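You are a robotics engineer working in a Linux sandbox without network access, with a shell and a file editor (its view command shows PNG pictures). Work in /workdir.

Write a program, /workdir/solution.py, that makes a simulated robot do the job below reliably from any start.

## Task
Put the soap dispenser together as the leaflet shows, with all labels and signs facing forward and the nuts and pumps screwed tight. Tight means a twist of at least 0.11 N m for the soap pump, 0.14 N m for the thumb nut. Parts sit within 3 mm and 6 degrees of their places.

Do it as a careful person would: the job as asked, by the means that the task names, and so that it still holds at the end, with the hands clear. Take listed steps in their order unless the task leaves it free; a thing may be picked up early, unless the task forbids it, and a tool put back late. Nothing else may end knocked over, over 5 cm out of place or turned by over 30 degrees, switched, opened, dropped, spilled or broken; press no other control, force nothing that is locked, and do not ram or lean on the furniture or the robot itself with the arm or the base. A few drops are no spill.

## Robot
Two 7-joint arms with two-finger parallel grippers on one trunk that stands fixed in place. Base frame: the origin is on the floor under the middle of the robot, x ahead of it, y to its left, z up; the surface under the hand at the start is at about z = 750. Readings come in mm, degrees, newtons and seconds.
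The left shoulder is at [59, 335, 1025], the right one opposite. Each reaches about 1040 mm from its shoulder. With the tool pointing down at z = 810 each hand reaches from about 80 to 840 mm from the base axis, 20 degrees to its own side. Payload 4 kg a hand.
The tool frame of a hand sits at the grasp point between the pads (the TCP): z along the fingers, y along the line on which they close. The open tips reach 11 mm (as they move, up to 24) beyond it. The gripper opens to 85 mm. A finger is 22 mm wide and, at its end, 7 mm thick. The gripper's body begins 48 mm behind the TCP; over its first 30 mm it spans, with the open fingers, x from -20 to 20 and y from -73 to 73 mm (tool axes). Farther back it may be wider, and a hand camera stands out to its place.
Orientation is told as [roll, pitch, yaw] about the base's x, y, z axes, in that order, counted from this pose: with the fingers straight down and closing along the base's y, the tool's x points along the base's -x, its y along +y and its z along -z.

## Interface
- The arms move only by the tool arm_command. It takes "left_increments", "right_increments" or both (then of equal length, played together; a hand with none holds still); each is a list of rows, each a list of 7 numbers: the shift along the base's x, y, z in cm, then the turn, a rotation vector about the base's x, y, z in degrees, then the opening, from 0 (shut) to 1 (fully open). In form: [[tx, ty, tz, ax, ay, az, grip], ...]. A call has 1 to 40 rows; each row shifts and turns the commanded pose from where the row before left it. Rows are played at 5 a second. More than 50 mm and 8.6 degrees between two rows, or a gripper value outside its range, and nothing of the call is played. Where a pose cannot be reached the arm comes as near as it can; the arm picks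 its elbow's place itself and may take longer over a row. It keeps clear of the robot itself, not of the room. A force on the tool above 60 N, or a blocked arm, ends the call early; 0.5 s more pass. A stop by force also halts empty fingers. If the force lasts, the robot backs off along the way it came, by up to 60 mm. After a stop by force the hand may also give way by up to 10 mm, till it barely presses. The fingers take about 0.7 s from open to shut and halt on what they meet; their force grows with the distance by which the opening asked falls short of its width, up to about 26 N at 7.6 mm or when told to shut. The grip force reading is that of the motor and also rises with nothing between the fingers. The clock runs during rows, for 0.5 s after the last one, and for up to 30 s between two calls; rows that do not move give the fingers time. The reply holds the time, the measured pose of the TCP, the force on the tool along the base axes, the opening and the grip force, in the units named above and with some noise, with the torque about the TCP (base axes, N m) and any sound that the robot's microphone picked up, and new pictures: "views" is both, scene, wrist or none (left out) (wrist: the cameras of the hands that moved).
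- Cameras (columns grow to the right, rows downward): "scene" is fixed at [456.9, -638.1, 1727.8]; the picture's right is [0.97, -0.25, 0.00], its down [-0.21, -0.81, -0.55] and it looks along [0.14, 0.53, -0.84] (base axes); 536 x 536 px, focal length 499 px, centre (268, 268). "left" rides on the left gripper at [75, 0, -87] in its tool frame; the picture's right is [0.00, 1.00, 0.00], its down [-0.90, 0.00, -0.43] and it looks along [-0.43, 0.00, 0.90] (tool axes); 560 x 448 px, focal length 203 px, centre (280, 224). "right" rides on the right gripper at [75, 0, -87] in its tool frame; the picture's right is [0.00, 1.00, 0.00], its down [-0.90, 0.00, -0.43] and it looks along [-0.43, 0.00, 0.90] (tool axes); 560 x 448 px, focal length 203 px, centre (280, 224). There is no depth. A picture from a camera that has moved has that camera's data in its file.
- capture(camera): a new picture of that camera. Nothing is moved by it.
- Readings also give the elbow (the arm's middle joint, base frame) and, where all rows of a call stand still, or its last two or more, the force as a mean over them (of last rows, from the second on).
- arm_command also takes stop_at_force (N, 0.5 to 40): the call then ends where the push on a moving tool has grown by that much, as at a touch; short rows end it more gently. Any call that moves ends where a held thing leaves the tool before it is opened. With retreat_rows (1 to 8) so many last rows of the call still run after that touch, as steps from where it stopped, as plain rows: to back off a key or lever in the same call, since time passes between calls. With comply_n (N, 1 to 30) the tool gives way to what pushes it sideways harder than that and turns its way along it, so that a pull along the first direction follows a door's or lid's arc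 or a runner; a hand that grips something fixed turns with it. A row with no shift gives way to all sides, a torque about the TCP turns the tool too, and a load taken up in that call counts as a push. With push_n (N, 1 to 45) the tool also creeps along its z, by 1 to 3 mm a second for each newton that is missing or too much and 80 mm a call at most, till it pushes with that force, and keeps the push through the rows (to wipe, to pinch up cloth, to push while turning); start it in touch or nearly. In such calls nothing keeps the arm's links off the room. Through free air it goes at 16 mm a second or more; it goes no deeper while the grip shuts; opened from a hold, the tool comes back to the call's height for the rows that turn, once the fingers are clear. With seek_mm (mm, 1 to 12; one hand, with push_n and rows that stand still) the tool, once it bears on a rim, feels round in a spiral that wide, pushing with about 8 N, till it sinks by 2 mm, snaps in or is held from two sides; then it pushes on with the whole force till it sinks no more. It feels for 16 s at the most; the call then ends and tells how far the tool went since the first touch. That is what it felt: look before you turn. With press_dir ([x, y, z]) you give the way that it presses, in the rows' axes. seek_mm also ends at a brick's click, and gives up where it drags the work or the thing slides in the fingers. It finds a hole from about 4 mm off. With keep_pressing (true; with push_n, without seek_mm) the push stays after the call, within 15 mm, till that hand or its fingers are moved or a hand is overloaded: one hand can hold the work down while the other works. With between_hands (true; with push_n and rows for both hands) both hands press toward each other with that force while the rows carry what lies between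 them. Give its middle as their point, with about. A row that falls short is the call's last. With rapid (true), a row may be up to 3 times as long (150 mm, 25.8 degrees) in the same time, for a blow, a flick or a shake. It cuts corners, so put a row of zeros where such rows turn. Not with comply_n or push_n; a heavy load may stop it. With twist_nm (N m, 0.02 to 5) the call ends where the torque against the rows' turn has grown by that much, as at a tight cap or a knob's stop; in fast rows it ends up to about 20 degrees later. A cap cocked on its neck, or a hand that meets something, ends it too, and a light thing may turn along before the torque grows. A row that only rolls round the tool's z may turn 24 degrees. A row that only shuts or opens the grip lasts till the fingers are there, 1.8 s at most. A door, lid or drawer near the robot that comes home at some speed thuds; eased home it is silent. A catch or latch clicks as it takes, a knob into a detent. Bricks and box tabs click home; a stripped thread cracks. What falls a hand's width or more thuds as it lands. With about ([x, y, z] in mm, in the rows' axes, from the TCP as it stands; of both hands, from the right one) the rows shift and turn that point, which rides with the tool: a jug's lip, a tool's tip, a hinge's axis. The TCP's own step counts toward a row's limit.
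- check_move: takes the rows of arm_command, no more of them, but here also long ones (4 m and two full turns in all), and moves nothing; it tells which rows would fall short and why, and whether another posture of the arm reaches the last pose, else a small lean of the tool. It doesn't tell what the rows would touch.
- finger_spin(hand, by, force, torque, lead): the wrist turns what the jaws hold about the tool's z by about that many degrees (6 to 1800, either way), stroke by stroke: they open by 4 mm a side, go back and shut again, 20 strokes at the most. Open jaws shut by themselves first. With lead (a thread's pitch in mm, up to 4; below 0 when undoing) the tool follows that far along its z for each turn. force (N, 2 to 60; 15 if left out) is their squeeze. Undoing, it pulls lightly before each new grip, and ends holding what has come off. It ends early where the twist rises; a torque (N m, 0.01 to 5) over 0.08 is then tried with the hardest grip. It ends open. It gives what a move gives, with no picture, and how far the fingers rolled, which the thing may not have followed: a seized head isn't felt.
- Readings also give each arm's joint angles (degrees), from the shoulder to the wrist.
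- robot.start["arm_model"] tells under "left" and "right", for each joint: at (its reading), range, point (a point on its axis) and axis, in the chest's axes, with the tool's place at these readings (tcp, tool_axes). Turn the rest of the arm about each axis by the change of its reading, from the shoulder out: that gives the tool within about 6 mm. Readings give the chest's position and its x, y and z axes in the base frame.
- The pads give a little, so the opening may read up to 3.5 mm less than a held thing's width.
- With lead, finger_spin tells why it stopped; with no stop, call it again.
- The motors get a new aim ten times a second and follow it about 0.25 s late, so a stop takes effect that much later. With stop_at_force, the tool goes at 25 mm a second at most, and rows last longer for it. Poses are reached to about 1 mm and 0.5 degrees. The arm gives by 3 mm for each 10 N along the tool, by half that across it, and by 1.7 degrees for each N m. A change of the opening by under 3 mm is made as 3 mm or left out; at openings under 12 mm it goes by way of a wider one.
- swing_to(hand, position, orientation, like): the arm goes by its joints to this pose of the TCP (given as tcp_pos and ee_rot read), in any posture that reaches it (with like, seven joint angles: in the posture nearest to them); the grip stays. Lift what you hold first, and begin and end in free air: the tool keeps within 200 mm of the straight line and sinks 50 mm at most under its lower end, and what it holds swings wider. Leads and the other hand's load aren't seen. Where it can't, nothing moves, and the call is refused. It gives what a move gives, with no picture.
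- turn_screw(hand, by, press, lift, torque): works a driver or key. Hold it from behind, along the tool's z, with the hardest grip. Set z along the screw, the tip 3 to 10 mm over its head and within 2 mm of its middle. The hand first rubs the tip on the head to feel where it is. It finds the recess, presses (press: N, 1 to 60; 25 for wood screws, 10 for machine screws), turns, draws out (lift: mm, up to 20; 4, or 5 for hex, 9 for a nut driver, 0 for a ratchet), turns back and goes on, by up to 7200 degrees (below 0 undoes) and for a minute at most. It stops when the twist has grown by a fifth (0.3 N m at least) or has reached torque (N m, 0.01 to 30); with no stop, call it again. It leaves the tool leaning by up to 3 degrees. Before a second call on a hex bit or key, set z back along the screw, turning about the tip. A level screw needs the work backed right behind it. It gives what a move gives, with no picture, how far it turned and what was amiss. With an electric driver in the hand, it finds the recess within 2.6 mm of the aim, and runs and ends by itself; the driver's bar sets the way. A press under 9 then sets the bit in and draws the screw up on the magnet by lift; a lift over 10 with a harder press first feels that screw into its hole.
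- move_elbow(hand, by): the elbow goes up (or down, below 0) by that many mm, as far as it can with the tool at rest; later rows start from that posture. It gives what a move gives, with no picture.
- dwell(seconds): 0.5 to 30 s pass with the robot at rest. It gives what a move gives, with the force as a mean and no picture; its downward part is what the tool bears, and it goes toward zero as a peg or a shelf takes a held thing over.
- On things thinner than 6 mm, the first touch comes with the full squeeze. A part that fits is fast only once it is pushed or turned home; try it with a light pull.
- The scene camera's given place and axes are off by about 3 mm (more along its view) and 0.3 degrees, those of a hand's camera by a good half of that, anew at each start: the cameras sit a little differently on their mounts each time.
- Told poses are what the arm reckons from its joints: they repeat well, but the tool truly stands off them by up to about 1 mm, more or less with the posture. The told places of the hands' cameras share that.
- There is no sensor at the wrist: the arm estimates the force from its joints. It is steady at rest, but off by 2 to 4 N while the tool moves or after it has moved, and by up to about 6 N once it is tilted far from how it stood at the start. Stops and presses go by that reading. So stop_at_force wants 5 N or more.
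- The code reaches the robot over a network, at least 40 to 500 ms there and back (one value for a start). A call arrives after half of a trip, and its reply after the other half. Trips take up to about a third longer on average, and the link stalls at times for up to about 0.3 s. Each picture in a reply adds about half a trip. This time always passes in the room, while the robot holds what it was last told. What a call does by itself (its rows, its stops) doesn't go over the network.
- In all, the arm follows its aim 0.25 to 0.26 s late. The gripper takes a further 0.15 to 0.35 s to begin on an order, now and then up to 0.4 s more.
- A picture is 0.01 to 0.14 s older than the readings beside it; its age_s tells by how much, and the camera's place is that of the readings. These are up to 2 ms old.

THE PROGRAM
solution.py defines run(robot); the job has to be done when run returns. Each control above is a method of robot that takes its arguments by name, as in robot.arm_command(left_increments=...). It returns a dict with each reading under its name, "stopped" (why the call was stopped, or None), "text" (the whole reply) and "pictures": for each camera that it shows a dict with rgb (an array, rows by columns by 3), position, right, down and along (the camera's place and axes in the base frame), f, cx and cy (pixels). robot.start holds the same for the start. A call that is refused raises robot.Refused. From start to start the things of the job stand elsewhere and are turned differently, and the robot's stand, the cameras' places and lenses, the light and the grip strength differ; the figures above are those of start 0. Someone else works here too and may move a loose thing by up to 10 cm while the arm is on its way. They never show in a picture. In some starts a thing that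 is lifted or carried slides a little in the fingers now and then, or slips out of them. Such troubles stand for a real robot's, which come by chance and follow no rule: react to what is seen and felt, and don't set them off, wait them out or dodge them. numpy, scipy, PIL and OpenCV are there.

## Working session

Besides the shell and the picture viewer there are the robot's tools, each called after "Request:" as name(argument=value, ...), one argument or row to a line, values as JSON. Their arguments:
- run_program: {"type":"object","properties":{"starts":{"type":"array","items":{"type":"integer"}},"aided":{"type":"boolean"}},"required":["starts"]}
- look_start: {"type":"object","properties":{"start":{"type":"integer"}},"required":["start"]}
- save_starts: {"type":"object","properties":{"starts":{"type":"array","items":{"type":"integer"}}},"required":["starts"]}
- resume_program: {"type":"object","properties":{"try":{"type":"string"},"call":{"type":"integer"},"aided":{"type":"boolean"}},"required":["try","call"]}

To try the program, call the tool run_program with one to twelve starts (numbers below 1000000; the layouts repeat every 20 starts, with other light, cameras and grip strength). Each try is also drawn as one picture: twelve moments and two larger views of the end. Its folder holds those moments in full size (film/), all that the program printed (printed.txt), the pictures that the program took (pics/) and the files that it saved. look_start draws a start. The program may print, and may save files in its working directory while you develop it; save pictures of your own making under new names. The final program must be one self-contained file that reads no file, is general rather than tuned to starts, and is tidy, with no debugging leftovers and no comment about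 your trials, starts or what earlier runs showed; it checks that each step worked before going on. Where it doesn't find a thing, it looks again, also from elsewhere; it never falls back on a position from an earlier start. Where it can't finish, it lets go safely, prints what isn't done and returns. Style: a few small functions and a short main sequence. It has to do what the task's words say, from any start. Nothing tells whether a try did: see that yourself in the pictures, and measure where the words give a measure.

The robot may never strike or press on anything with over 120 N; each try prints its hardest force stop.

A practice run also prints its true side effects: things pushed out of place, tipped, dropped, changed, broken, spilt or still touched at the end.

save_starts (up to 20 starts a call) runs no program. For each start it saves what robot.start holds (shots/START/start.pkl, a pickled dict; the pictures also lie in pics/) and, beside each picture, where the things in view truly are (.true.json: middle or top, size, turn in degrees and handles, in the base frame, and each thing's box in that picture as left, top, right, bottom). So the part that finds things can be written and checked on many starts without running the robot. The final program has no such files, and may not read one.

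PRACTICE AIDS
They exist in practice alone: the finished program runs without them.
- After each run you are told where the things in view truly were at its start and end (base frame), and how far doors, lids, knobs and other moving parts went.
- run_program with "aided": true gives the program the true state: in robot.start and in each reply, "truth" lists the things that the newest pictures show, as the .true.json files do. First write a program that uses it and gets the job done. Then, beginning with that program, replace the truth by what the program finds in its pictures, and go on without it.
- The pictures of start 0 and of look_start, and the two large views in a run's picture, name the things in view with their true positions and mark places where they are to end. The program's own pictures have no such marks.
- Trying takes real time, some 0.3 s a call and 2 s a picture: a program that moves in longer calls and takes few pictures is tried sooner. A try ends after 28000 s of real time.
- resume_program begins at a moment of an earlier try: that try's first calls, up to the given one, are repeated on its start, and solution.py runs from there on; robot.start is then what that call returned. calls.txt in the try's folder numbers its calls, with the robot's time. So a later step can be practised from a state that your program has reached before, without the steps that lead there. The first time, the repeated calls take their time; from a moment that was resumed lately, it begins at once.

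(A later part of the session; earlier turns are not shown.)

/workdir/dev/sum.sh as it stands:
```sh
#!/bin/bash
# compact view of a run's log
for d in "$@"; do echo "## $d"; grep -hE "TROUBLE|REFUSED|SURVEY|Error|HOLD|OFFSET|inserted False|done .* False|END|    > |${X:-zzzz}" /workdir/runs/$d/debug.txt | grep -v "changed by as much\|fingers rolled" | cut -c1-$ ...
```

```bash
cd /workdir && W=170 X="PLAN.*nut|PLAN.*sign|find pump board" dev/sum.sh 043_start54 | awk '/find pump board/{k=$12 $13; split($12,a,","); s=int(a[1]/4); if(s==l)next; l=s} 1' | cut -c1-170 | head -50
```

```text
## 043_start54
[0 0s] SURVEY
[16 40s]   find pump board 6 v True q 0.81/0.81 n2 574.9,-396.4,750.0 y-90.3 t0.0 ERR [-0.1 -0.4  0. ] y-0 T0 2.2s
[96 315s]    > arm_command l  the left tool went since the first touch: [1.8, -3.5, -0.1] [507.8, -52.9, 900.4] F [1.9, 4.6, 6.9] [-0.1, 0.03, 0.11] gap 23.2
[96 315s]  inserted False [ 1.7 -4.1  5.5] [ 0.5 -0.7 -0.6]
[99 319s]  look l 506.2,-48.4,1082.8 lean -0,0 yaw 174 roll 36/37 HOLD change [-2.9 -1.2  4.1] [ 0.6 -1.7 -0.1] held ERR [-0.  -0.1  0.2] y-0 T2
[192 582s]  look r 431.5,-109.4,971.6 lean -0,0 yaw 129 roll -89/-90 HOLD change [-0.8  0.1  4.1] [ 0.  -0.   0.1] held ERR [-1.1  0.1 -0.1] y180 T0
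[208 636s] PLAN left thumb nut right grip [-0.  -0.  26.8  0.  -0.  90. ] to stand -125.0,16.0,132.5 y180.0 t0.0 rolls -78 -14 1.1s
[219 668s]    > arm_command r stopped in row 9 (right hand): the held thing left the tool; the commanded pose is now the measured  heard: thud [454.1, -227.6, 977.3] F [-
[219 668s] TROUBLE it slipped out of the fingers @ read<play<follow<travel<look_from<home_in<put<advance
[221 672s] SURVEY
[241 747s] PLAN left thumb nut right grip [   9.2    5.3  -13.2  -82.5  142.9 -150. ] to pump board 76.5,-60.0,23.3 y-122.8 t112.0 rolls 133 -36 2.4s
[244 756s] TROUBLE the left thumb nut is not where it was @ home_in<approach<pick<advance<persist<assemble
[248 772s] PLAN left thumb nut right grip [  9.2   5.3 -13.2 -82.5 142.9  30. ] to pump board 76.5,-60.0,23.3 y-138.0 t112.0 rolls -47 131 2.5s
[291 907s] PLAN left thumb nut right grip [ 15.9  -2.8  18.6  10.4  59.1 -10. ] to pump board 67.2,-62.8,14.3 y-135.0 t35.0 rolls 20 -115 1.6s
[304 944s]   find pump board 1 v True q 0.86/0.86 n1 578.1,-394.0,750.0 y-88.8 t0.0 ERR [-0.9 -0.   0. ] y0 T0 0.0s
[310 977s]    > arm_command r  the right tool went since the first touch: [-6.3, -2.5, -4.6] [510.0, -460.7, 786.0] F [1.1, -3.4, 7.1] [-0.25, 0.06, -0.5] gap 22.0
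[318 996s]   find pump board 2 v True q 0.82/0.82 n1 587.6,-388.3,750.0 y-87.6 t0.0 ERR [-0.4 -0.3  0. ] y-1 T0 0.1s
[318 996s] PLAN left thumb nut right grip [  0.   -0.   26.8   0.    0.  150. ] to stand -125.0,16.0,132.5 y135.0 t0.0 rolls -25 1 1.6s
[436 1291s] PLAN right thumb nut right grip [   0.     0.    26.8   -0.     0.  -150. ] to stand 125.0,16.0,132.5 y45.0 t0.0 rolls 18 -3 1.8s
[568 1618s]    > arm_command r stopped in row 2 (right hand): it sank and bears again, or is held from two sides; the commanded pos the right tool went since the first to
[646 1828s]    > arm_command r stopped in row 2 (right hand): it sank and bears again, or is held from two sides; the commanded pos the right tool went since the first to
[787 2201s] PLAN shampoo sign left grip [-0.  -6.8 33.3 24.  -0.  90. ] to stand -70.0,-35.0,12.0 y0.0 t0.0 rolls -46 -53 0.1s
[823 2302s] PLAN shampoo sign left grip [  0.    6.8  33.3 -24.    0.  -90. ] to refill board 0.0,-75.0,8.0 y180.0 t0.0 rolls -53 -46 0.9s
[855 2400s] PLAN shampoo sign left grip [-0.  -6.8 33.3 24.  -0.  90. ] to stand -70.0,-35.0,12.0 y0.0 t0.0 rolls -46 -53 0.1s
[891 2501s] PLAN shampoo sign left grip [  0.    6.8  33.3 -24.    0.  -90. ] to refill board 0.0,-75.0,8.0 y0.0 t0.0 rolls -53 15 0.8s
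[925 2600s] PLAN shampoo sign left grip [-0.  -6.8 33.3 24.  -0.  90. ] to stand -70.0,-35.0,12.0 y0.0 t0.0 rolls 15 -53 0.1s
[961 2699s] PLAN shampoo sign left grip [  0.    6.8  33.3 -24.    0.  -90. ] to refill board 0.0,-75.0,8.0 y0.0 t0.0 rolls -53 15 0.9s
[975 2736s]    > arm_command l stopped in row 8 (left hand): the held thing left the tool; the commanded pose is now the measured o heard: thud [487.6, 219.7, 952.7] F [1
[975 2736s] TROUBLE it slipped out of the fingers @ read<play<follow<lower<look_from<home_in<put
[977 2740s] SURVEY
[997 2796s] TROUBLE there is no room to take it @ plan<advance<persist<assemble<run<run
[1001 2812s] TROUBLE there is no room to take it @ plan<advance<persist<assemble<run<run
[1001 2812s] ===== done shampoo sign False
[1014 2854s] PLAN conditioner sign left grip [-0.  -0.  34.8  0.  -0.  90. ] to refill board 72.0,-75.0,8.0 y180.0 t0.0 rolls -145 35 0.7s
[1047 2949s] PLAN conditioner sign left grip [-0.  -6.8 33.3 24.  -0.  90. ] to stand 0.0,-35.0,12.0 y0.0 t0.0 rolls 21 -61 0.1s
[1102 3115s] PLAN body wash sign left grip [-0.  -6.8 33.3 24.  -0.  90. ] to stand 70.0,-35.0,12.0 y0.0 t0.0 rolls -38 -69 0.1s
[1142 3233s] TROUBLE there is no room to take it @ plan<advance<persist<assemble<run<run
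[1146 3250s] TROUBLE there is no room to take it @ plan<advance<persist<assemble<run<run
[1150 3267s] TROUBLE there is no room to take it @ plan<advance<persist<assemble<run<run
[1150 3267s] ===== done shampoo sign False
[1154 3284s] TROUBLE there is no room to take it @ plan<advance<persist<assemble<run<run
[1158 3301s] TROUBLE there is no room to take it @ plan<advance<persist<assemble<run<run
[1162 3318s] TROUBLE there is no room to take it @ plan<advance<persist<assemble<run<run
[1162 3318s] ===== done shampoo sign False
[1166 3334s] TROUBLE there is no room to take it @ plan<advance<persist<assemble<run<run
[1170 3351s] TROUBLE there is no room to take it @ plan<advance<persist<assemble<run<run
[1174 3368s] TROUBLE there is no room to take it @ plan<advance<persist<assemble<run<run
[1174 3368s] ===== done shampoo sign False
[1176 3376s] END cpu 266
```

```bash
cd /workdir && wc -l src/* && cat src/a_geometry* src/b_shapes* src/c_sight*
```

```text
  177 src/a_geometry.py
   77 src/b_shapes.py
  147 src/c_sight.py
   83 src/d_find.py
  190 src/e_things.py
  163 src/f_arm.py
  222 src/g_bench.py
  206 src/h_job.py
 1265 total
"""Assembles the soap dispenser. Lengths are in mm, angles in degrees, poses are 4 x 4 matrices."""
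from collections import namedtuple
from contextlib import suppress
from functools import cached_property, lru_cache, partial
from itertools import product

import cv2
import numpy as np
from numpy.linalg import inv, norm
from scipy.ndimage import gaussian_filter
from scipy.spatial import ConvexHull
from scipy.spatial.transform import Rotation

TABLE = 750
UP = np.array([0.0, 0.0, 1.0])
SHOULDERS = {"left": np.array([59, 335, 1025]), "right": np.array([59, -335, 1025])}


class Trouble(Exception):
    """A step did not work out."""


# ---------------------------------------------------------------- geometry

def frame(shift=(0, 0, 0), turn=(0, 0, 0)):
    pose = np.eye(4)
    pose[:3, :3] = Rotation.from_rotvec(turn, degrees=True).as_matrix()
    pose[:3, 3] = shift
    return pose


def apply(pose, points):
    return np.asarray(points, float) @ pose[:3, :3].T + pose[:3, 3]


def moved(pose, shift=(0, 0, 0), turn=(0, 0, 0)):
    """The pose shifted, and turned about its own origin, in the base's axes."""
    return frame(pose[:3, 3] + shift, turn) @ frame(-pose[:3, 3]) @ pose


def between(start, end):
    """The shift and the turn that take one pose to another."""
    return end[:3, 3] - start[:3, 3], Rotation.from_matrix(end[:3, :3] @ start[:3, :3].T).as_rotvec(degrees=True)


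def spin(angle):
    return frame(turn=(0, 0, angle))


def lifted(pose, height):
    return frame(height * UP) @ pose


def tipping(start, end):
    """The smallest turn that takes one direction to another."""
    axis = np.cross(start, end)
    return unit(axis) * np.degrees(np.arctan2(norm(axis), start @ end))


def levelled(pose, pivot):
    """The pose tipped about one of its points until one of its axes is upright."""
    axis, pivot = pose[:3, abs(pose[2, :3]).argmax()], apply(pose, pivot)
    return frame(pivot, tipping(axis * np.sign(axis[2]), UP)) @ frame(-pivot) @ pose


def apart(one, other, point=(0, 0, 0)):
    """How far a point lies apart in two poses, and by what angle they differ."""
    return norm(apply(one, point) - apply(other, point)), norm(between(one, other)[1])


def unit(vectors):
    return vectors / np.maximum(norm(vectors, axis=-1, keepdims=True), 1e-9)


def wrap(angle):
    return (angle + 180) % 360 - 180


def steps(low, high, step):
    return np.linspace(low, high, int(abs(high - low) / step + 0.99) + 1)


def grid(*axes):
    return np.stack(np.meshgrid(*axes, indexing="ij"), -1).reshape(-1, len(axes))


def best(options):
    return max(options, key=lambda option: option[0], default=(0, None))


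def shuffled(values):
    return np.random.default_rng(0).permutation(values)


class Shape:
    """Solids, which block sight and fingers, and the edges that show in a picture."""

    def __init__(self):
        self.boxes, self.rods = np.zeros((0, 6)), np.zeros((0, 5))
        self.edges, self.cloud = np.zeros((0, 10)), np.zeros((0, 3))

    def edge(self, points, along, fillet, outward):
        """A rounded edge is listed once for each side on which it can be the outline."""
        for radius in {fillet, -fillet}:
            columns = np.broadcast_arrays(points, along, outward)
            self.edges = np.r_[self.edges, np.column_stack([*columns, np.full(len(points), radius)])]

    def line(self, start, end, fillet=0, outward=(0, 0, 0)):
        span = np.subtract(end, start)
        count = int(norm(span) / 3) + 1
        self.edge(start + np.outer(np.arange(count) + 0.5, span / count), unit(span), fillet, outward)

    def ring(self, x, y, z, radius, fillet=0):
        angles = steps(0, 2 * np.pi, min(0.5, 2.5 / radius))[1:]
        out = np.c_[np.cos(angles), np.sin(angles), 0 * angles]
        self.edge((x, y, z - fillet) + out * (radius - fillet), np.cross(UP, out), fillet, unit(out + UP) * (fillet > 0))

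    def socket(self, x, y, low, high, half_x, half_y, chamfer):
        """Four walls round an opening with a lead-in."""
        for z, out in ((low, 0), (high - 1.5 * chamfer, 0), (high, chamfer), (high, 3.5), (low, 3.5)):
            for k, u, v in ((k, half_x + out, half_y + out) for k in (-1, 1)):
                self.line((x - u + 1, y + k * v, z), (x + u - 1, y + k * v, z))
                self.line((x + k * u, y - v + 1, z), (x + k * u, y + v - 1, z))
        for k in (-1, 1):
            self.box(x + k * (half_x + 2.3), y, low - 2, high, 1.2, half_y + 3.5, drawn=False)
            self.box(x, y + k * (half_y + 2.3), low - 2, high, half_x + 3.5, 1.2, drawn=False)

    def box(self, x, y, low, high, half_x, half_y, fillet=0, drawn=True):
        middle, half = np.array([x, y, (low + high) / 2]), np.array([half_x, half_y, (high - low) / 2])
        self.boxes = np.r_[self.boxes, [[*middle, *(half - 0.3 * fillet)]]]
        points = grid(*(steps(-h, h, 5) for h in half))
        self.cloud = np.r_[self.cloud, middle + points[(abs(points) > half - 0.01).any(1)]]
        for axis, u, v in product(range(3 * drawn), (-1, 1), (-1, 1)):
            out, span = np.roll([0, u, v], axis), np.eye(3)[axis] * (half - fillet - 0.5)
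            corner = middle + out * (half - fillet)
            self.line(corner - span, corner + span, fillet, unit(out) * (fillet > 0))

    def rod(self, x, y, low, high, radius, fillet=0, rims=True):
        self.rods = np.r_[self.rods, [[x, y, (low + high) / 2, radius - 0.3 * fillet, (high - low) / 2 - 0.3 * fillet]]]
        r, angle, z = grid(steps(radius, radius / 3, 5), steps(0, 6.2, min(1, 3 / radius)), steps(low, high, 4)).T
        self.cloud = np.r_[self.cloud, np.c_[x + r * np.cos(angle), y + r * np.sin(angle), z]]
        self.line((x, y, low + 0.5), (x, y, high - 0.5 - fillet), radius)
        if rims:
            self.ring(x, y, low, radius)
            self.ring(x, y, high, radius, fillet)

    @cached_property
    def corners(self):
        return self.cloud[ConvexHull(self.cloud).vertices]

    def distance(self, points):
        """How far each point lies outside the solids; below zero inside them."""
        boxes = (abs(points[:, None] - self.boxes[:, :3]) - self.boxes[:, 3:]).max(2)
        sides = norm(points[:, None, :2] - self.rods[:, :2], axis=2) - self.rods[:, 3]
        return np.c_[boxes, np.maximum(sides, abs(points[:, 2:] - self.rods[:, 2]) - self.rods[:, 4])].min(1)

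    def outline(self, eye):
        """Points on the edges that face an eye, and the edges' directions there."""
        points, along, outward, radius = np.split(self.edges, [3, 6, 9], 1)
        normal = unit(np.cross(along, points - eye)) * np.sign(radius)
        points = points + normal * abs(radius)
        shown = (normal * outward).sum(1) >= 0.69 * norm(outward, axis=1)
        shown[shown] = ~self.hides(eye, points[shown], -0.3)
        return points[shown], along[shown]

    def hides(self, eye, points, margin):
        """Which points lie behind a solid, grown by the margin, as seen from an eye."""
        rays = (points - eye + 1e-6)[:, None]
        middle, half = (self.boxes[:, :3] - eye) / rays, (self.boxes[:, 3:] + margin) / abs(rays)
        enter, leave = (middle - half).max(2), (middle + half).min(2)
        hidden = ((enter < leave) & (enter < 1) & (leave > 0)).any(1)
        axis, flat = self.rods[:, :2] - eye[:2], (rays[..., :2] ** 2).sum(2)
        middle = rays[:, 0, :2] @ axis.T / flat
        half = np.sqrt(np.maximum(middle ** 2 - ((axis ** 2).sum(1) - (self.rods[:, 3] + margin) ** 2) / flat, 0))
        level, thick = (self.rods[:, 2] - eye[2]) / rays[..., 2], (self.rods[:, 4] + margin) / abs(rays[..., 2])
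        enter, leave = np.maximum(middle - half, level - thick), np.minimum(middle + half, level + thick)
        return hidden | ((enter < leave) & (enter < 1) & (leave > 0)).any(1)


# ---------------------------------------------------------------- the things (origin below, front along -y)

STAND, BOTTLE, PLATE, NUT, PUMP, SIGN, BOARD, RACK, REST, LEAFLET = (Shape() for _ in range(10))


def draw_things():
    STAND.box(0, 0, 0, 11.6, 144.1, 49.3, drawn=False)
    BOTTLE.box(0, 0, 0, 105, 24, 24, 4)
    BOTTLE.rod(0, 0, 105, 135, 12)
    BOTTLE.ring(0, 0, 135, 9.8)
    PLATE.box(0, 0, 0, 8, 140, 22)
    NUT.rod(0, 0, 0, 13.4, 11.1, 2)
    PUMP.rod(0, 0, 0, 18, 16.2, 1.3)
    PUMP.rod(0, 0, 18, 28, 4.5, rims=False)
    PUMP.rod(0, 0, 28, 45.8, 12, 1.2)
    PUMP.ring(0, 0, 45.8, 11.1)
    PUMP.box(0, -21.5, 38, 43.6, 4, 9.5, 0.8)
    PUMP.line((-2.7, -30.5, 43.6), (2.7, -30.5, 43.6))
    PUMP.rod(0, 0, -98, 0, 2.5)
    SIGN.box(0, 0, 0, 27.8, 25.8, 2)
    BOARD.box(0, 0, 0, 8, 114.3, 99.3, 1)
    RACK.box(0, 0, 0, 8, 109.3, 99.3, 1)
    RACK.box(0, 40, 110, 118, 105, 20)
    REST.box(0, 0, 0, 8, 129.3, 32, 1)
    for k in (-1, 0, 1):
        STAND.socket(70 * k, 16, 12, 34, 24.6, 24.6, 2)
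        STAND.socket(70 * k, -35, 12, 20, 26.6, 2.6, 1.5)
        BOARD.socket(72 * k, -75, 8, 16, 26.6, 2.6, 1.5)
        PLATE.ring(70 * k, 0, 8, 13.5)
    for k in (-1, 1):
        STAND.line((-142, 49.3 * k, 11.6), (142, 49.3 * k, 11.6))
        STAND.line((144.1 * k, -47, 11.6), (144.1 * k, 47, 11.6))
        STAND.rod(125 * k, 16, 12, 118, 6)
        STAND.rod(125 * k, 16, 118, 135, 3)
        PLATE.ring(125 * k, 0, 8, 3.8)
        PUMP.line((2.7 * k, -13, 43.6), (2.7 * k, -29.5, 43.6))
        RACK.box(102.3 * k, 40, 8, 110, 2.7, 20)
        REST.box(100 * k, 0, 8, 20, 5, 30, drawn=False)
    for x in (-210, -101, 0, 101, 210):
        LEAFLET.line((x, -96.2, 5), (x, -27, 125))
    for z in (5, 125):
        LEAFLET.line((-210, 0.577 * z - 99, z), (210, 0.577 * z - 99, z))
    for z in range(0, 260, 20):
        LEAFLET.box(0, 0.577 * z - 81, z, z + 20, 209, 5, drawn=False)


draw_things()


def finger_tip(gap):
    """How far the finger tips reach beyond the tool's origin."""
    return np.sqrt(57.5 ** 2 - (gap / 2 - 5.7) ** 2) - 33


@lru_cache(maxsize=None)
def hand_shape(gap, whole=False):
    """The gripper with the edges of its pads; the whole one also has its camera and the wrist."""
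    hand, tip = Shape(), finger_tip(gap)
    hand.box(0, 0, -112, -48, 22, 45, drawn=False)
    for k in (-1, 1):
        y = k * gap / 2
        hand.box(0, y + 3.7 * k, tip - 37.2, tip - 0.5, 10.5, 3.3, drawn=False)
        hand.box(0, y + 10.5 * k, tip - 46, tip - 7, 9, 4, drawn=False)
        hand.box(0, y + 17 * k, tip - 68, tip - 40, 15, 15, drawn=False)
        hand.box(0, y / 2 + 33 * k, tip - 96, tip - 48, 21, gap / 8 + 22, drawn=False)
        hand.line((-7, y, tip + 0.1), (7, y, tip + 0.1))
        hand.line((11, y + 2 * k, tip - 37.5), (11, y + 5.5 * k, tip - 37.5))
        for x, out in ((-11, 0), (11, 1.45), (11, 6.5)):
            hand.line((x, y + out * k, tip - 32), (x, y + out * k, tip - 4))
    if whole:
        hand.rod(0, 0, -150, -97, 39)
        hand.rod(0, 0, -350, -150, 48)
        hand.box(24, 0, -120, -79, 80, 20, drawn=False)
        hand.box(55, 0, -165, -120, 30, 46, drawn=False)
    return hand


# ---------------------------------------------------------------- seeing

MOUNT = frame((75, 0, -87)) @ spin(90) @ frame(turn=(-25.45, 0, 0))
CORNER, CELLS = np.array([160, -620]), (200, 310)


class View:
    """One picture of a hand camera."""

    def __init__(self, arm, picture):
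        self.arm, self.tool, self.fingers, self.load = arm, arm.tool, hand_shape(round(arm.gap, 1)), []
        self.focal, self.centre = picture["f"], np.array([picture["cx"], picture["cy"]]) - 0.5
        self.rgb = picture["rgb"].astype(np.float32) / 255
        self.light = cv2.GaussianBlur(self.rgb ** 2.2, (0, 0), 0.5)

    @property
    def camera(self):
        return self.tool @ self.arm.mount

    @cached_property
    def clear(self):
        """The pixels that do not show the gripper."""
        rows, columns = self.rgb.shape[:2]
        rays = (grid(np.arange(2, rows, 4), np.arange(2, columns, 4))[:, ::-1] - self.centre) / self.focal
        hidden = self.fingers.hides(MOUNT[:3, 3], apply(MOUNT, 300 * np.c_[rays, np.ones(len(rays))]), 4)
        return cv2.resize(np.float32(~hidden).reshape(len(range(2, rows, 4)), -1), (columns, rows))

    @cached_property
    def hsv(self):
        """Hue, saturation and brightness, with the table taken as white."""
        return cv2.cvtColor(cv2.GaussianBlur(self.rgb, (0, 0), 0.6) / self.arm.white, cv2.COLOR_RGB2HSV)

    @lru_cache(maxsize=12)
    def tints(self, *colours):
        """How well each pixel suits each of some colours, from 0 to 1."""
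        margins = [np.minimum(self.hsv - low, high - self.hsv) / np.float32((4, 0.1, 0.1)) for low, high in np.float32(colours)]
        return np.clip(np.dstack([margin.min(2) for margin in margins]) + 0.5, 0, 1)

    def from_above(self, image, z):
        """A map of the table, right for whatever lies at the given height."""
        lens = np.array([[self.focal, 0, self.centre[0]], [0, self.focal, self.centre[1]], [0, 0, 1]])
        plane = np.array([[0, 2, CORNER[0] - 1], [2, 0, CORNER[1] - 1], [0, 0, z], [0, 0, 1]])
        return cv2.warpPerspective(image, lens @ inv(self.camera)[:3] @ plane, (2 * CELLS[1], 2 * CELLS[0]),
                                   flags=cv2.WARP_INVERSE_MAP | cv2.INTER_LINEAR)

    def pixels(self, points):
        local = apply(inv(self.camera), points)
        return self.centre + self.focal * local[..., :2] / np.maximum(local[..., 2:], 1)

    def sees(self, points, others, fingers=True):
        """Which points lie in the picture, clear of the fingers and of the other (shape, pose) pairs."""
        seen = (abs(self.pixels(points) - self.centre) < self.centre - 4).all(1)
        seen[seen] = exposed(self.camera[:3, 3], points[seen], [(self.fingers, self.tool)] * fingers + self.load + others)
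        return seen

    def probe(self, image, points, others):
        """The values of an image at those points that can be seen."""
        column, row = np.round(self.pixels(points[self.sees(points, others)])).astype(int).T
        return image[row, column]

    def contour(self, shape, pose, others, fingers=True):
        """The visible edge points of a shape and the edges' directions, in the base frame."""
        points, along = shape.outline(apply(inv(pose), self.camera[:3, 3]))
        points, along = apply(pose, points), along @ pose[:3, :3].T
        seen = self.sees(points, others, fingers)
        return points[seen], along[seen]

    def match(self, points, along, reach):
        """For each edge point: how far off the picture's edge is (px), its weight, and px per mm of shift."""
        pixels = self.pixels(points)
        tangent = unit(self.pixels(points + 0.1 * along) - pixels)
        normal = tangent[:, ::-1] * (1, -1)
        offsets = np.arange(-reach - 1, reach + 1.1, 0.5)
        probes = pixels[:, None] + offsets[:, None] * normal[:, None]
        profile = sum(sample(self.light, probes + side * tangent[:, None], cv2.INTER_CUBIC) for side in (-1, 0, 1)) / 3
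        slope = norm(profile[:, 2:] - profile[:, :-2], axis=2) / np.maximum(profile.mean((1, 2)), 0.004)[:, None] ** 0.77
        peaks = (slope[:, 1:-1] >= slope[:, 2:]) & (slope[:, 1:-1] >= slope[:, :-2])
        merit = peaks * np.minimum(slope[:, 1:-1], 0.45) * np.exp(-1.4 * (offsets[2:-2] / reach) ** 2)
        best = merit.argmax(1)
        before, top, after = (slope[np.arange(len(best)), best + k] for k in range(3))
        miss = offsets[best + 2] + np.clip(0.25 * (before - after) / np.minimum(before - 2 * top + after, -1e-6), -0.5, 0.5)
        gain = np.stack([((self.pixels(points + 0.1 * axis) - pixels) * normal).sum(1) for axis in np.eye(3)], 1) * 10
        return miss, np.clip(top / 0.18 - 0.3, 0, 1) * (merit.max(1) > 0), gain


def exposed(eye, points, others):
    """Which points are not hidden from an eye by any of some (shape, pose) pairs."""
    seen, points = np.ones(len(points), bool), points + 2.5 * unit(eye - points)
    for shape, pose in others:
        back = inv(pose)
        seen[seen] = ~shape.hides(apply(back, eye), apply(back, points[seen]), 0.8)
    return seen


def sample(image, pixels, mode=cv2.INTER_LINEAR):
    return cv2.remap(image, pixels.astype(np.float32), None, mode)


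def leverage(points, gain, pivot):
    """How the edge offsets change with a shift (mm) along and a turn (degrees) about the axes of a pivot."""
    return np.c_[gain @ pivot[:3, :3], np.radians(np.cross(points - pivot[:3, 3], gain) @ pivot[:3, :3])]


def solve(rows, miss, weight, reach, drift, sway):
    """One robust least-squares step, held back towards the first guess by its sway."""
    step = np.zeros(len(sway))
    for _ in range(5):
        weighted = rows.T * weight / (1 + (4 * (miss - rows @ step) / reach) ** 2)
        step = np.linalg.solve(weighted @ rows + np.diag(1 / np.square(sway)), weighted @ miss - drift / np.square(sway))
    return step


def fit(shape, pose, views, others, pivot, sway):
    """Pulls a shape onto the pictures' edges. Returns the share of its edges that are met, and its pose."""
    drift = np.zeros(6)
    for reaches in (5, 4), (3, 2), (1.5, 1.5):
        contours, change = [(view, *view.contour(shape, pose, others)) for view in views], frame()
        for reach in reaches:
            found = [(apply(change, points), *view.match(apply(change, points), along, reach))
                     for view, points, along in contours if len(points) > 3]
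            if not found:
                return 0, pose
            points, miss, weight, gain = map(np.concatenate, zip(*found))
            step = solve(leverage(points, gain, pivot), miss, weight, reach, drift, sway)
            motion = pivot @ frame(step[:3], step[3:]) @ inv(pivot)
            pose, change, drift = motion @ pose, motion @ change, drift + step
    return (weight * np.exp(-miss ** 2)).sum() / (len(miss) + 5), pose


def calibrate(arm, things, views, others):
    """Finds how a camera sits on its hand, from things that lie flat on the table and at last from the finger pads too."""
    poses, sway = [thing.pose for thing in things], np.r_[2, 2, 2, 0.25, 0.25, 0.25, [9, 9, 0.3, 0.05, 0.05, 9] * len(things)]
    drift = np.zeros(len(sway))
    for reach in (6, 5, 4, 3, 2, 2, 1.5, 1.5, 1.5):
        found = []
        for view, k in product(views, range(len(things) + (reach < 4))):
            body = (things[k].shape, poses[k], others(things[k])) if k < len(things) else (view.fingers, view.tool, [], False)
            points, along = view.contour(*body)
            if len(points) > 3:
                miss, weight, gain = view.match(points, along, reach)
                own = np.kron(np.arange(len(things)) == k, leverage(points, gain, body[1]))
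                found.append((np.c_[-leverage(points, gain, view.camera), own], miss, weight))
        step = solve(*map(np.concatenate, zip(*found)), reach, drift, sway)
        arm.mount, *poses = (pose @ frame(*motion) for pose, motion in zip([arm.mount, *poses], step.reshape(-1, 2, 3)))
        drift += step
```

```bash
cd /workdir && cat src/d_find* src/e_things*
```

```text
# ---------------------------------------------------------------- finding

def evidence(views, colour, z):
    """A map in 4 mm cells of what the views agree on at one height: a colour, or else edges as complex squares."""
    total, count = 0, 0.7
    for view in views:
        layer = view.from_above(view.tints(colour)[..., 0] if colour else np.log(view.light[..., 1] + 0.01), z)
        if not colour:
            across, along = np.gradient(layer)
            layer = (across + 1j * along) ** 2 / (across ** 2 + along ** 2 + 0.004)
        clear = cv2.erode(view.from_above(view.clear, z), np.ones((3, 3))) > 0.99
        total, count = total + clear * layer, count + np.float32(clear)
    return np.pad(gaussian_filter(total / count, 1.2 if colour else 1.6).reshape(CELLS[0], 2, -1, 2).mean((1, 3)), 64)


def template(thing, rest):
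    """What a resting thing should show, as (point, colour, weight): its edges, its colour inside and none around."""
    points, along = thing.shape.outline(apply(inv(rest), (0, -50, 500)))
    points, heading = apply(rest, points), along @ rest[:3, :3].T @ (1, -1j, 0)
    spread = shuffled(np.unique(np.c_[points // 5, abs(heading.real) > 0.7], axis=0, return_index=True)[1])
    chosen = np.r_[spread[abs(heading[spread].real) > 0.7][:80], spread[abs(heading[spread].imag) > 0.45][:60]]
    terms = [(points[k], None, -(heading[k] / abs(heading[k])) ** 2 / len(chosen)) for k in chosen]
    if thing.colour:
        for points, weight in (thing.core, 1), (thing.halo, -1.15):
            points = [point for point in apply(rest, points) if point[2] > 0]
            terms += [(point, thing.colour, weight / len(points)) for point in points]
    return terms


def sweep(thing, rest, yaws, views):
    """Tries a resting thing all over the table, or around where it was, and yields its likeliest poses."""
    scores, layer = np.zeros((len(yaws), *CELLS), np.float32), lru_cache(None)(partial(evidence, views))
    cells = CORNER + 4 * np.indices(CELLS).transpose(1, 2, 0)
    if thing.loose:
        scores[:, np.min([norm(cells - shoulder[:2], axis=2) for shoulder in SHOULDERS.values()], 0) > 770] = -np.inf
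    if thing.pose is not None:
        scores[:, norm(cells - thing.pose[:2, 3], axis=2) > 170] = -np.inf
    for point, colour, weight in template(thing, rest):
        for score, turn in zip(scores, np.exp(1j * np.radians(yaws))):
            cell = complex(*point[:2]) * turn / 4 + 64 + 64j
            window = layer(colour, TABLE + round(point[2] / 6) * 6)[round(cell.real):, round(cell.imag):]
            score += (window[:CELLS[0], :CELLS[1]] * (weight if colour else complex(weight / turn ** 2))).real
    for _ in range(thing.tries):
        k, i, j = np.unravel_index(scores.argmax(), scores.shape)
        yield frame((*cells[i, j], TABLE)) @ spin(yaws[k]) @ rest
        scores[abs(wrap(np.array(yaws) - yaws[k])) < 25, max(i - 4, 0):i + 5, max(j - 4, 0):j + 5] = -np.inf


def contrast(part, pose, views, others):
    """From 0 to 1, how much more of its colour shows on a part than on the table around it. A pale shade counts less."""
    low, high = part.colour
    inside, outside, core = [[(0, 0)]], [[(0, 0)] * 20], apply(pose, part.core)
    for view in views:
        eye, tints = view.camera[:3, 3], view.tints(part.colour, ((low[0], 0.7 * low[1], low[2]), high))
        rays = apply(pose, part.halo) - eye
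        behind = eye + rays * (TABLE - eye[2]) / np.minimum(rays[:, 2:], -1)
        inside.append(view.probe(tints, core, others))
        outside.append(view.probe(tints, behind, [*others, (part.shape, pose)]))
    return np.clip((np.concatenate(inside).mean(0) - np.concatenate(outside).mean(0) - (0, 0.25)).max() / 0.6, 0, 1)


def judge(thing, guess, views, others):
    """Fits a thing near a guess in each of its stances. Returns the quality and the pose of the best."""
    options = []
    for start, sway, favour in thing.stances(guess):
        share, pose = fit(thing.shape, start, views, others, frame(apply(start, thing.middle)), sway)
        inside = thing.loose and any((shape.distance(apply(inv(at) @ pose, thing.core)) < 0).mean() > 0.25 for shape, at in others)
        options.append((0 if inside else (share + favour) * (contrast(thing, pose, views, others) if thing.colour else 1), pose))
    return best(options)


def marking(part, pose, views, others):
    """From -1 to 1, whether a part's label, text or hole shows where it should; 0 if that side is out of sight."""
    votes, weights, others = [0], [0.3], [*others, (part.shape, pose)]
    for view in views:
        sight = apply(inv(pose), view.camera[:3, 3]) - part.mark.mean(0)
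        mark, plain = (view.probe(view.rgb, apply(pose, points), others).min(1) for points in (part.mark, part.plain))
        if min(len(mark), len(plain)) > 3:
            votes.append(np.clip(np.log((mark.mean() + 0.02) / (np.median(plain) + 0.02)) / part.boldness - 1, -1, 1))
            weights.append(max(sight @ part.facing / norm(sight) - 0.3, 0) * (300 / norm(sight)) ** 2)
    return np.average(votes, weights=weights)


# ---------------------------------------------------------------- the parts

GREEN = ((88, 0.22, 0.15), (168, 2, 9))
ORANGE = ((12, 0.47, 0.3), (35, 2, 9))
PURPLE = ((252, 0.2, 0.15), (340, 2, 9))
GOLD = ((36, 0.44, 0.2), (62, 2, 9))
BLACK = ((-9, -1, -1), (369, 0.35, 0.6))

Grip = namedtuple("Grip", "pose width opening cost")


class Target(namedtuple("Target", "base place cost")):
    @property
    def pose(self):
        return self.base.pose @ self.place


def grips(middle, depth, width, slack, yaws, tilts=(0,), cost=0, aside=0):
    """Poses of the tool on a part, its finger tips reaching by a depth beyond a middle point."""
    return [Grip(frame(middle) @ spin(yaw) @ frame(turn=(0, 180 + tilt, 0))
                 @ frame((aside * np.sign(tilt), 0, depth - finger_tip(width))), width, width + slack, cost + abs(tilt) / 20)
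            for yaw in yaws for tilt in tilts]


def slants(*angles):
    return [*angles, *(-angle for angle in angles)]


class Thing:
    """Something on the table. It may ride on a base, and then moves with it."""
    loose, middle, tries, rests = False, (0, 0, 0), 2, [(frame(), range(0, 360, 3))]

    def __init__(self, name, shape, colour=None):
        self.name, self.shape, self.colour = name, shape, colour
        self.pose, self.base, self.tightened = None, None, False

    def expected(self):
        return [] if self.pose is None else [self.pose]

    def stances(self, guess):
        """The ways to fit the thing near a guess: the first pose, how far it may sway, and how much it is favoured."""
        return [(guess, (6, 6, 0.001, 0.001, 0.001, 6), 0)]


class Part(Thing):
    """A part: its place on the stand, how deep it slides in, and how high it rests there until it is screwed down."""
    loose, tries, label, turns, thread, drop = True, 4, (0, 0), [0], 0, 0
    holders, places, leans = [], [], []
    mark, plain, facing, boldness = np.zeros((1, 3)), np.zeros((1, 3)), (0, 0, 1), 1
    twist, sidestep, snug = 0.5, 0, 0.1

    def __init__(self, name, colour, stand, place, store):
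        super().__init__(name, self.shape, colour)
        self.stand, self.place, self.store, self.origin, self.tried = stand, frame(place), store, None, []
        points = shuffled(grid(*map(steps, self.shape.cloud.min(0) - 12, self.shape.cloud.max(0) + 12, [2] * 3)))
        distance, bare = self.shape.distance(points), (points[:, 2] < self.label[0]) | (points[:, 2] > self.label[1])
        self.core, self.halo = points[bare & (abs(distance + 2) < 1.5)][:60], points[abs(distance - 9) < 3][:90]

    def seats(self):
        """The holders on its store and, once it has been handled, its place on the stand."""
        holders = [self.store.pose @ holder for holder in self.holders if self.store.pose is not None]
        return holders + [self.stand.pose @ self.place] * (self.origin is not None)

    def expected(self):
        return super().expected() or [lifted(seat, z) for seat in self.seats() for z in {0, self.thread}]

    def stances(self, guess):
        stances = [(guess, (5, 5, 2, 9, 9, 6), -0.07), (levelled(guess, self.middle), (6, 6, 2, 0.001, 0.001, 6), 0)]
        for seat in self.seats():
            shift, turn = between(frame(), levelled(inv(seat) @ guess, self.middle))
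            if norm(shift) < self.thread + 8 and guess[2, 2] > 0.9:
                height, yaw = (shift[2], turn[2]) if self.thread else (0, round(turn[2] / 90) * 90)
                sink, twist, favour = (1, 6, 0.06) if self.thread else (0.1, 0.2, self.snug)
                stances.append((lifted(seat, height) @ spin(yaw), (0.15, 0.15, sink, 0.01, 0.01, twist), favour))
        return stances

    def offset(self):
        """How far the part is shifted and turned from its place, in the stand's axes."""
        return between(self.place, inv(self.stand.pose) @ self.pose)

    def in_place(self):
        """Whether the part sits in its place, screwed down or not."""
        shift, turn = self.offset()
        if self.thread:
            return norm(shift[:2]) < 5 and -5 < shift[2] < self.thread + 4 and self.pose[2, 2] > 0.97
        return norm(shift) < 3 and self.pose[2, 2] > 0.995 and min(abs(wrap(turn[2] - yaw)) for yaw in self.turns) < 20

    def finished(self):
        return self.in_place()

    def lookalikes(self, pose):
        """The poses that are easily mistaken for one another."""
        return [pose]

    def refine(self, views, others):
        """Measures more finely what matters most about the part."""

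    def targets(self):
        return [Target(self.stand, lifted(self.place, self.thread + self.drop) @ spin(turn), 0) for turn in self.turns]

    def spots(self):
        """Where the part can be put down on its store in order to be taken anew, the more upright the better."""
        yield from (Target(self.store, holder @ spin(yaw), 0) for holder in self.holders for yaw in (0, 180))
        now, twist = norm(tipping(self.pose[:3, 2], UP)), np.degrees(np.arctan2(*self.pose[2, :2]))
        for (x, y), lean, yaw in product(self.places, {min(lean, now) for lean in self.leans}, range(-180, 180, 45)):
            pose = spin(yaw) @ frame(turn=(lean, 0, 0)) @ spin(twist) @ frame(np.negative(self.middle))
            height = 8 - apply(pose, self.shape.corners)[:, 2].min()
            yield Target(self.store, frame((x, y, height)) @ pose, (lean > 45) * (lean + abs(yaw) / 4) / 4)


class Bottle(Part):
    shape, middle, depth, label = BOTTLE, (0, 0, 67), 22, (36, 96)
    rests = [(frame((0, 0, 4)), range(0, 90, 10)), (frame((0, 52, 27), (90, 0, 0)), range(0, 360, 10))]
    grips = (grips((0, 0, 120), 11, 24, 16, range(0, 360, 15))
             + grips((0, 0, 82), 12, 48, 12, range(0, 360, 90), slants(30, 45, 60, 75), 2)
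             + [grip for z, depth in product((25, 45, 65, 90), (5, -7))
                for grip in grips((0, 0, z), depth, 48, 10, range(0, 360, 90), slants(75, 90, 105), 5 - depth / 4)])
    places, leans = grid((-75, 0, 75), (0, 50)), (0, 90)
    mark, plain = (grid(steps(-15, 15, 5), [-24], zs) for zs in ((50, 58, 66, 74, 82), (30, 34, 97)))
    facing, boldness, twist = (0, -1, 0), 0.25, 3

    def lookalikes(self, pose):
        return [pose @ spin(angle) for angle in range(0, 360, 90)]


class Plate(Part):
    shape, middle, depth, turns = PLATE, (0, 0, 4), 23, [0, 180]
    sidestep, drop = 95, 6
    rests = [(frame((0, 0, z)), range(0, 180, 3)) for z in (20, 3)]
    grips = grips((0, 0, 4), 11, 44, 14, (0, 180)) + grips((0, 0, 4), 3, 44, 14, (0, 180), cost=30)


class Nut(Part):
    shape, middle, depth, turns = NUT, (0, 0, 7), 1, range(0, 360, 45)
    thread, lead, sweep, overhang = 6.5, 1, 230, 0
    rests, places, leans = [(frame((0, 0, z)), [0]) for z in (0, 9, 126)], grid((-70, 0, 70), [-60]), (0, 35, 90, 112)
    grips = (grips((0, 0, 7), 4.5, 22, 12, range(0, 360, 10))
             + grips((0, 0, 7), 2, 22, 10, range(0, 360, 10), slants(*range(15, 181, 15)), 4, 5)
             + grips((0, 0, 7), 4.5, 22, 10, range(0, 360, 10), slants(60, 75, 90, 105), -1, 2))
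    mark, plain = grid((-1, 0, 1), (-1, 0, 1), [0]), grid((-5, 5), (-5, -3, 3, 5), [0])
    facing, boldness = (0, 0, -1), -0.2

    def lookalikes(self, pose):
        turns = [frame(), frame(turn=(180, 0, 0))] + [spin(yaw) @ frame(turn=(86, 0, 0)) for yaw in range(0, 360, 30)]
        return [pose] + [frame(apply(pose, self.middle)) @ turn @ frame(np.negative(self.middle)) for turn in turns]

    def finished(self):
        return self.tightened

    def targets(self):
        return super().targets() if self.pose[2, 2] > 0.98 else []


class Pump(Part):
    shape, middle, depth, holders = PUMP, (0, 0, 20), 101, [frame((x, 40, 118)) for x in (-70, 0, 70)]
    thread, lead, sweep, overhang = 6, 3, 180, 55
    started, undone, allowance = False, False, 17
    rests = [(frame((0, 0, 16), (0, 98 * k, 0)), range(0, 360, 10)) for k in (-1, 1)]
    grips = (grips((0, 0, 9), 7, 32, 14, (90, 270))
             + grips((0, 0, 9), 7, 32, 14, (60, 75, 105, 120, 240, 255, 285, 300), cost=1)
             + grips((0, 0, 10), 3, 32, 14, range(0, 360, 15), slants(30, 45, 60), 2))
    twist = 3

    def lookalikes(self, pose):
        return [pose @ spin(angle) for angle in range(0, 360, 20)]

    def refine(self, views, others):
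        """The spout's direction is taken from each picture by itself, as each is a little off in its own way."""
        poses = [fit(self.shape, self.pose, [view], others, self.pose, (2, 2, 1, 0.01, 0.01, 6))[1] for view in views]
        self.pose = self.pose @ spin(np.median([between(frame(), inv(self.pose) @ pose)[1][2] for pose in poses]))

    def in_place(self):
        return super().in_place() and (self.started or abs(self.offset()[1][2]) < 60)

    def finished(self):
        shift, turn = self.offset()
        return self.tightened and shift[2] < 1.6 and abs(turn[2]) < 4


class Sign(Part):
    shape, middle, depth, holders = SIGN, (0, 0, 14), 8, [frame((x, -75, 8)) for x in (-72, 0, 72)]
    rests = [(frame((0, 14, z), (90, 0, 0)), range(0, 180, 10)) for z in (2, 10)]
    grips = grips((0, 0, 18), 4, 52, 6, (90, 270), [0, *slants(24, 30, 45, 60)])
    mark, plain = (grid(steps(-16, 16, 2), [-2], zs) for zs in ((17, 18, 19), (12, 13, 23, 24)))
    facing, boldness, snug = (0, -1, 0), 0.36, 0.25

    def lookalikes(self, pose):
        return [pose, pose @ spin(180)]
```

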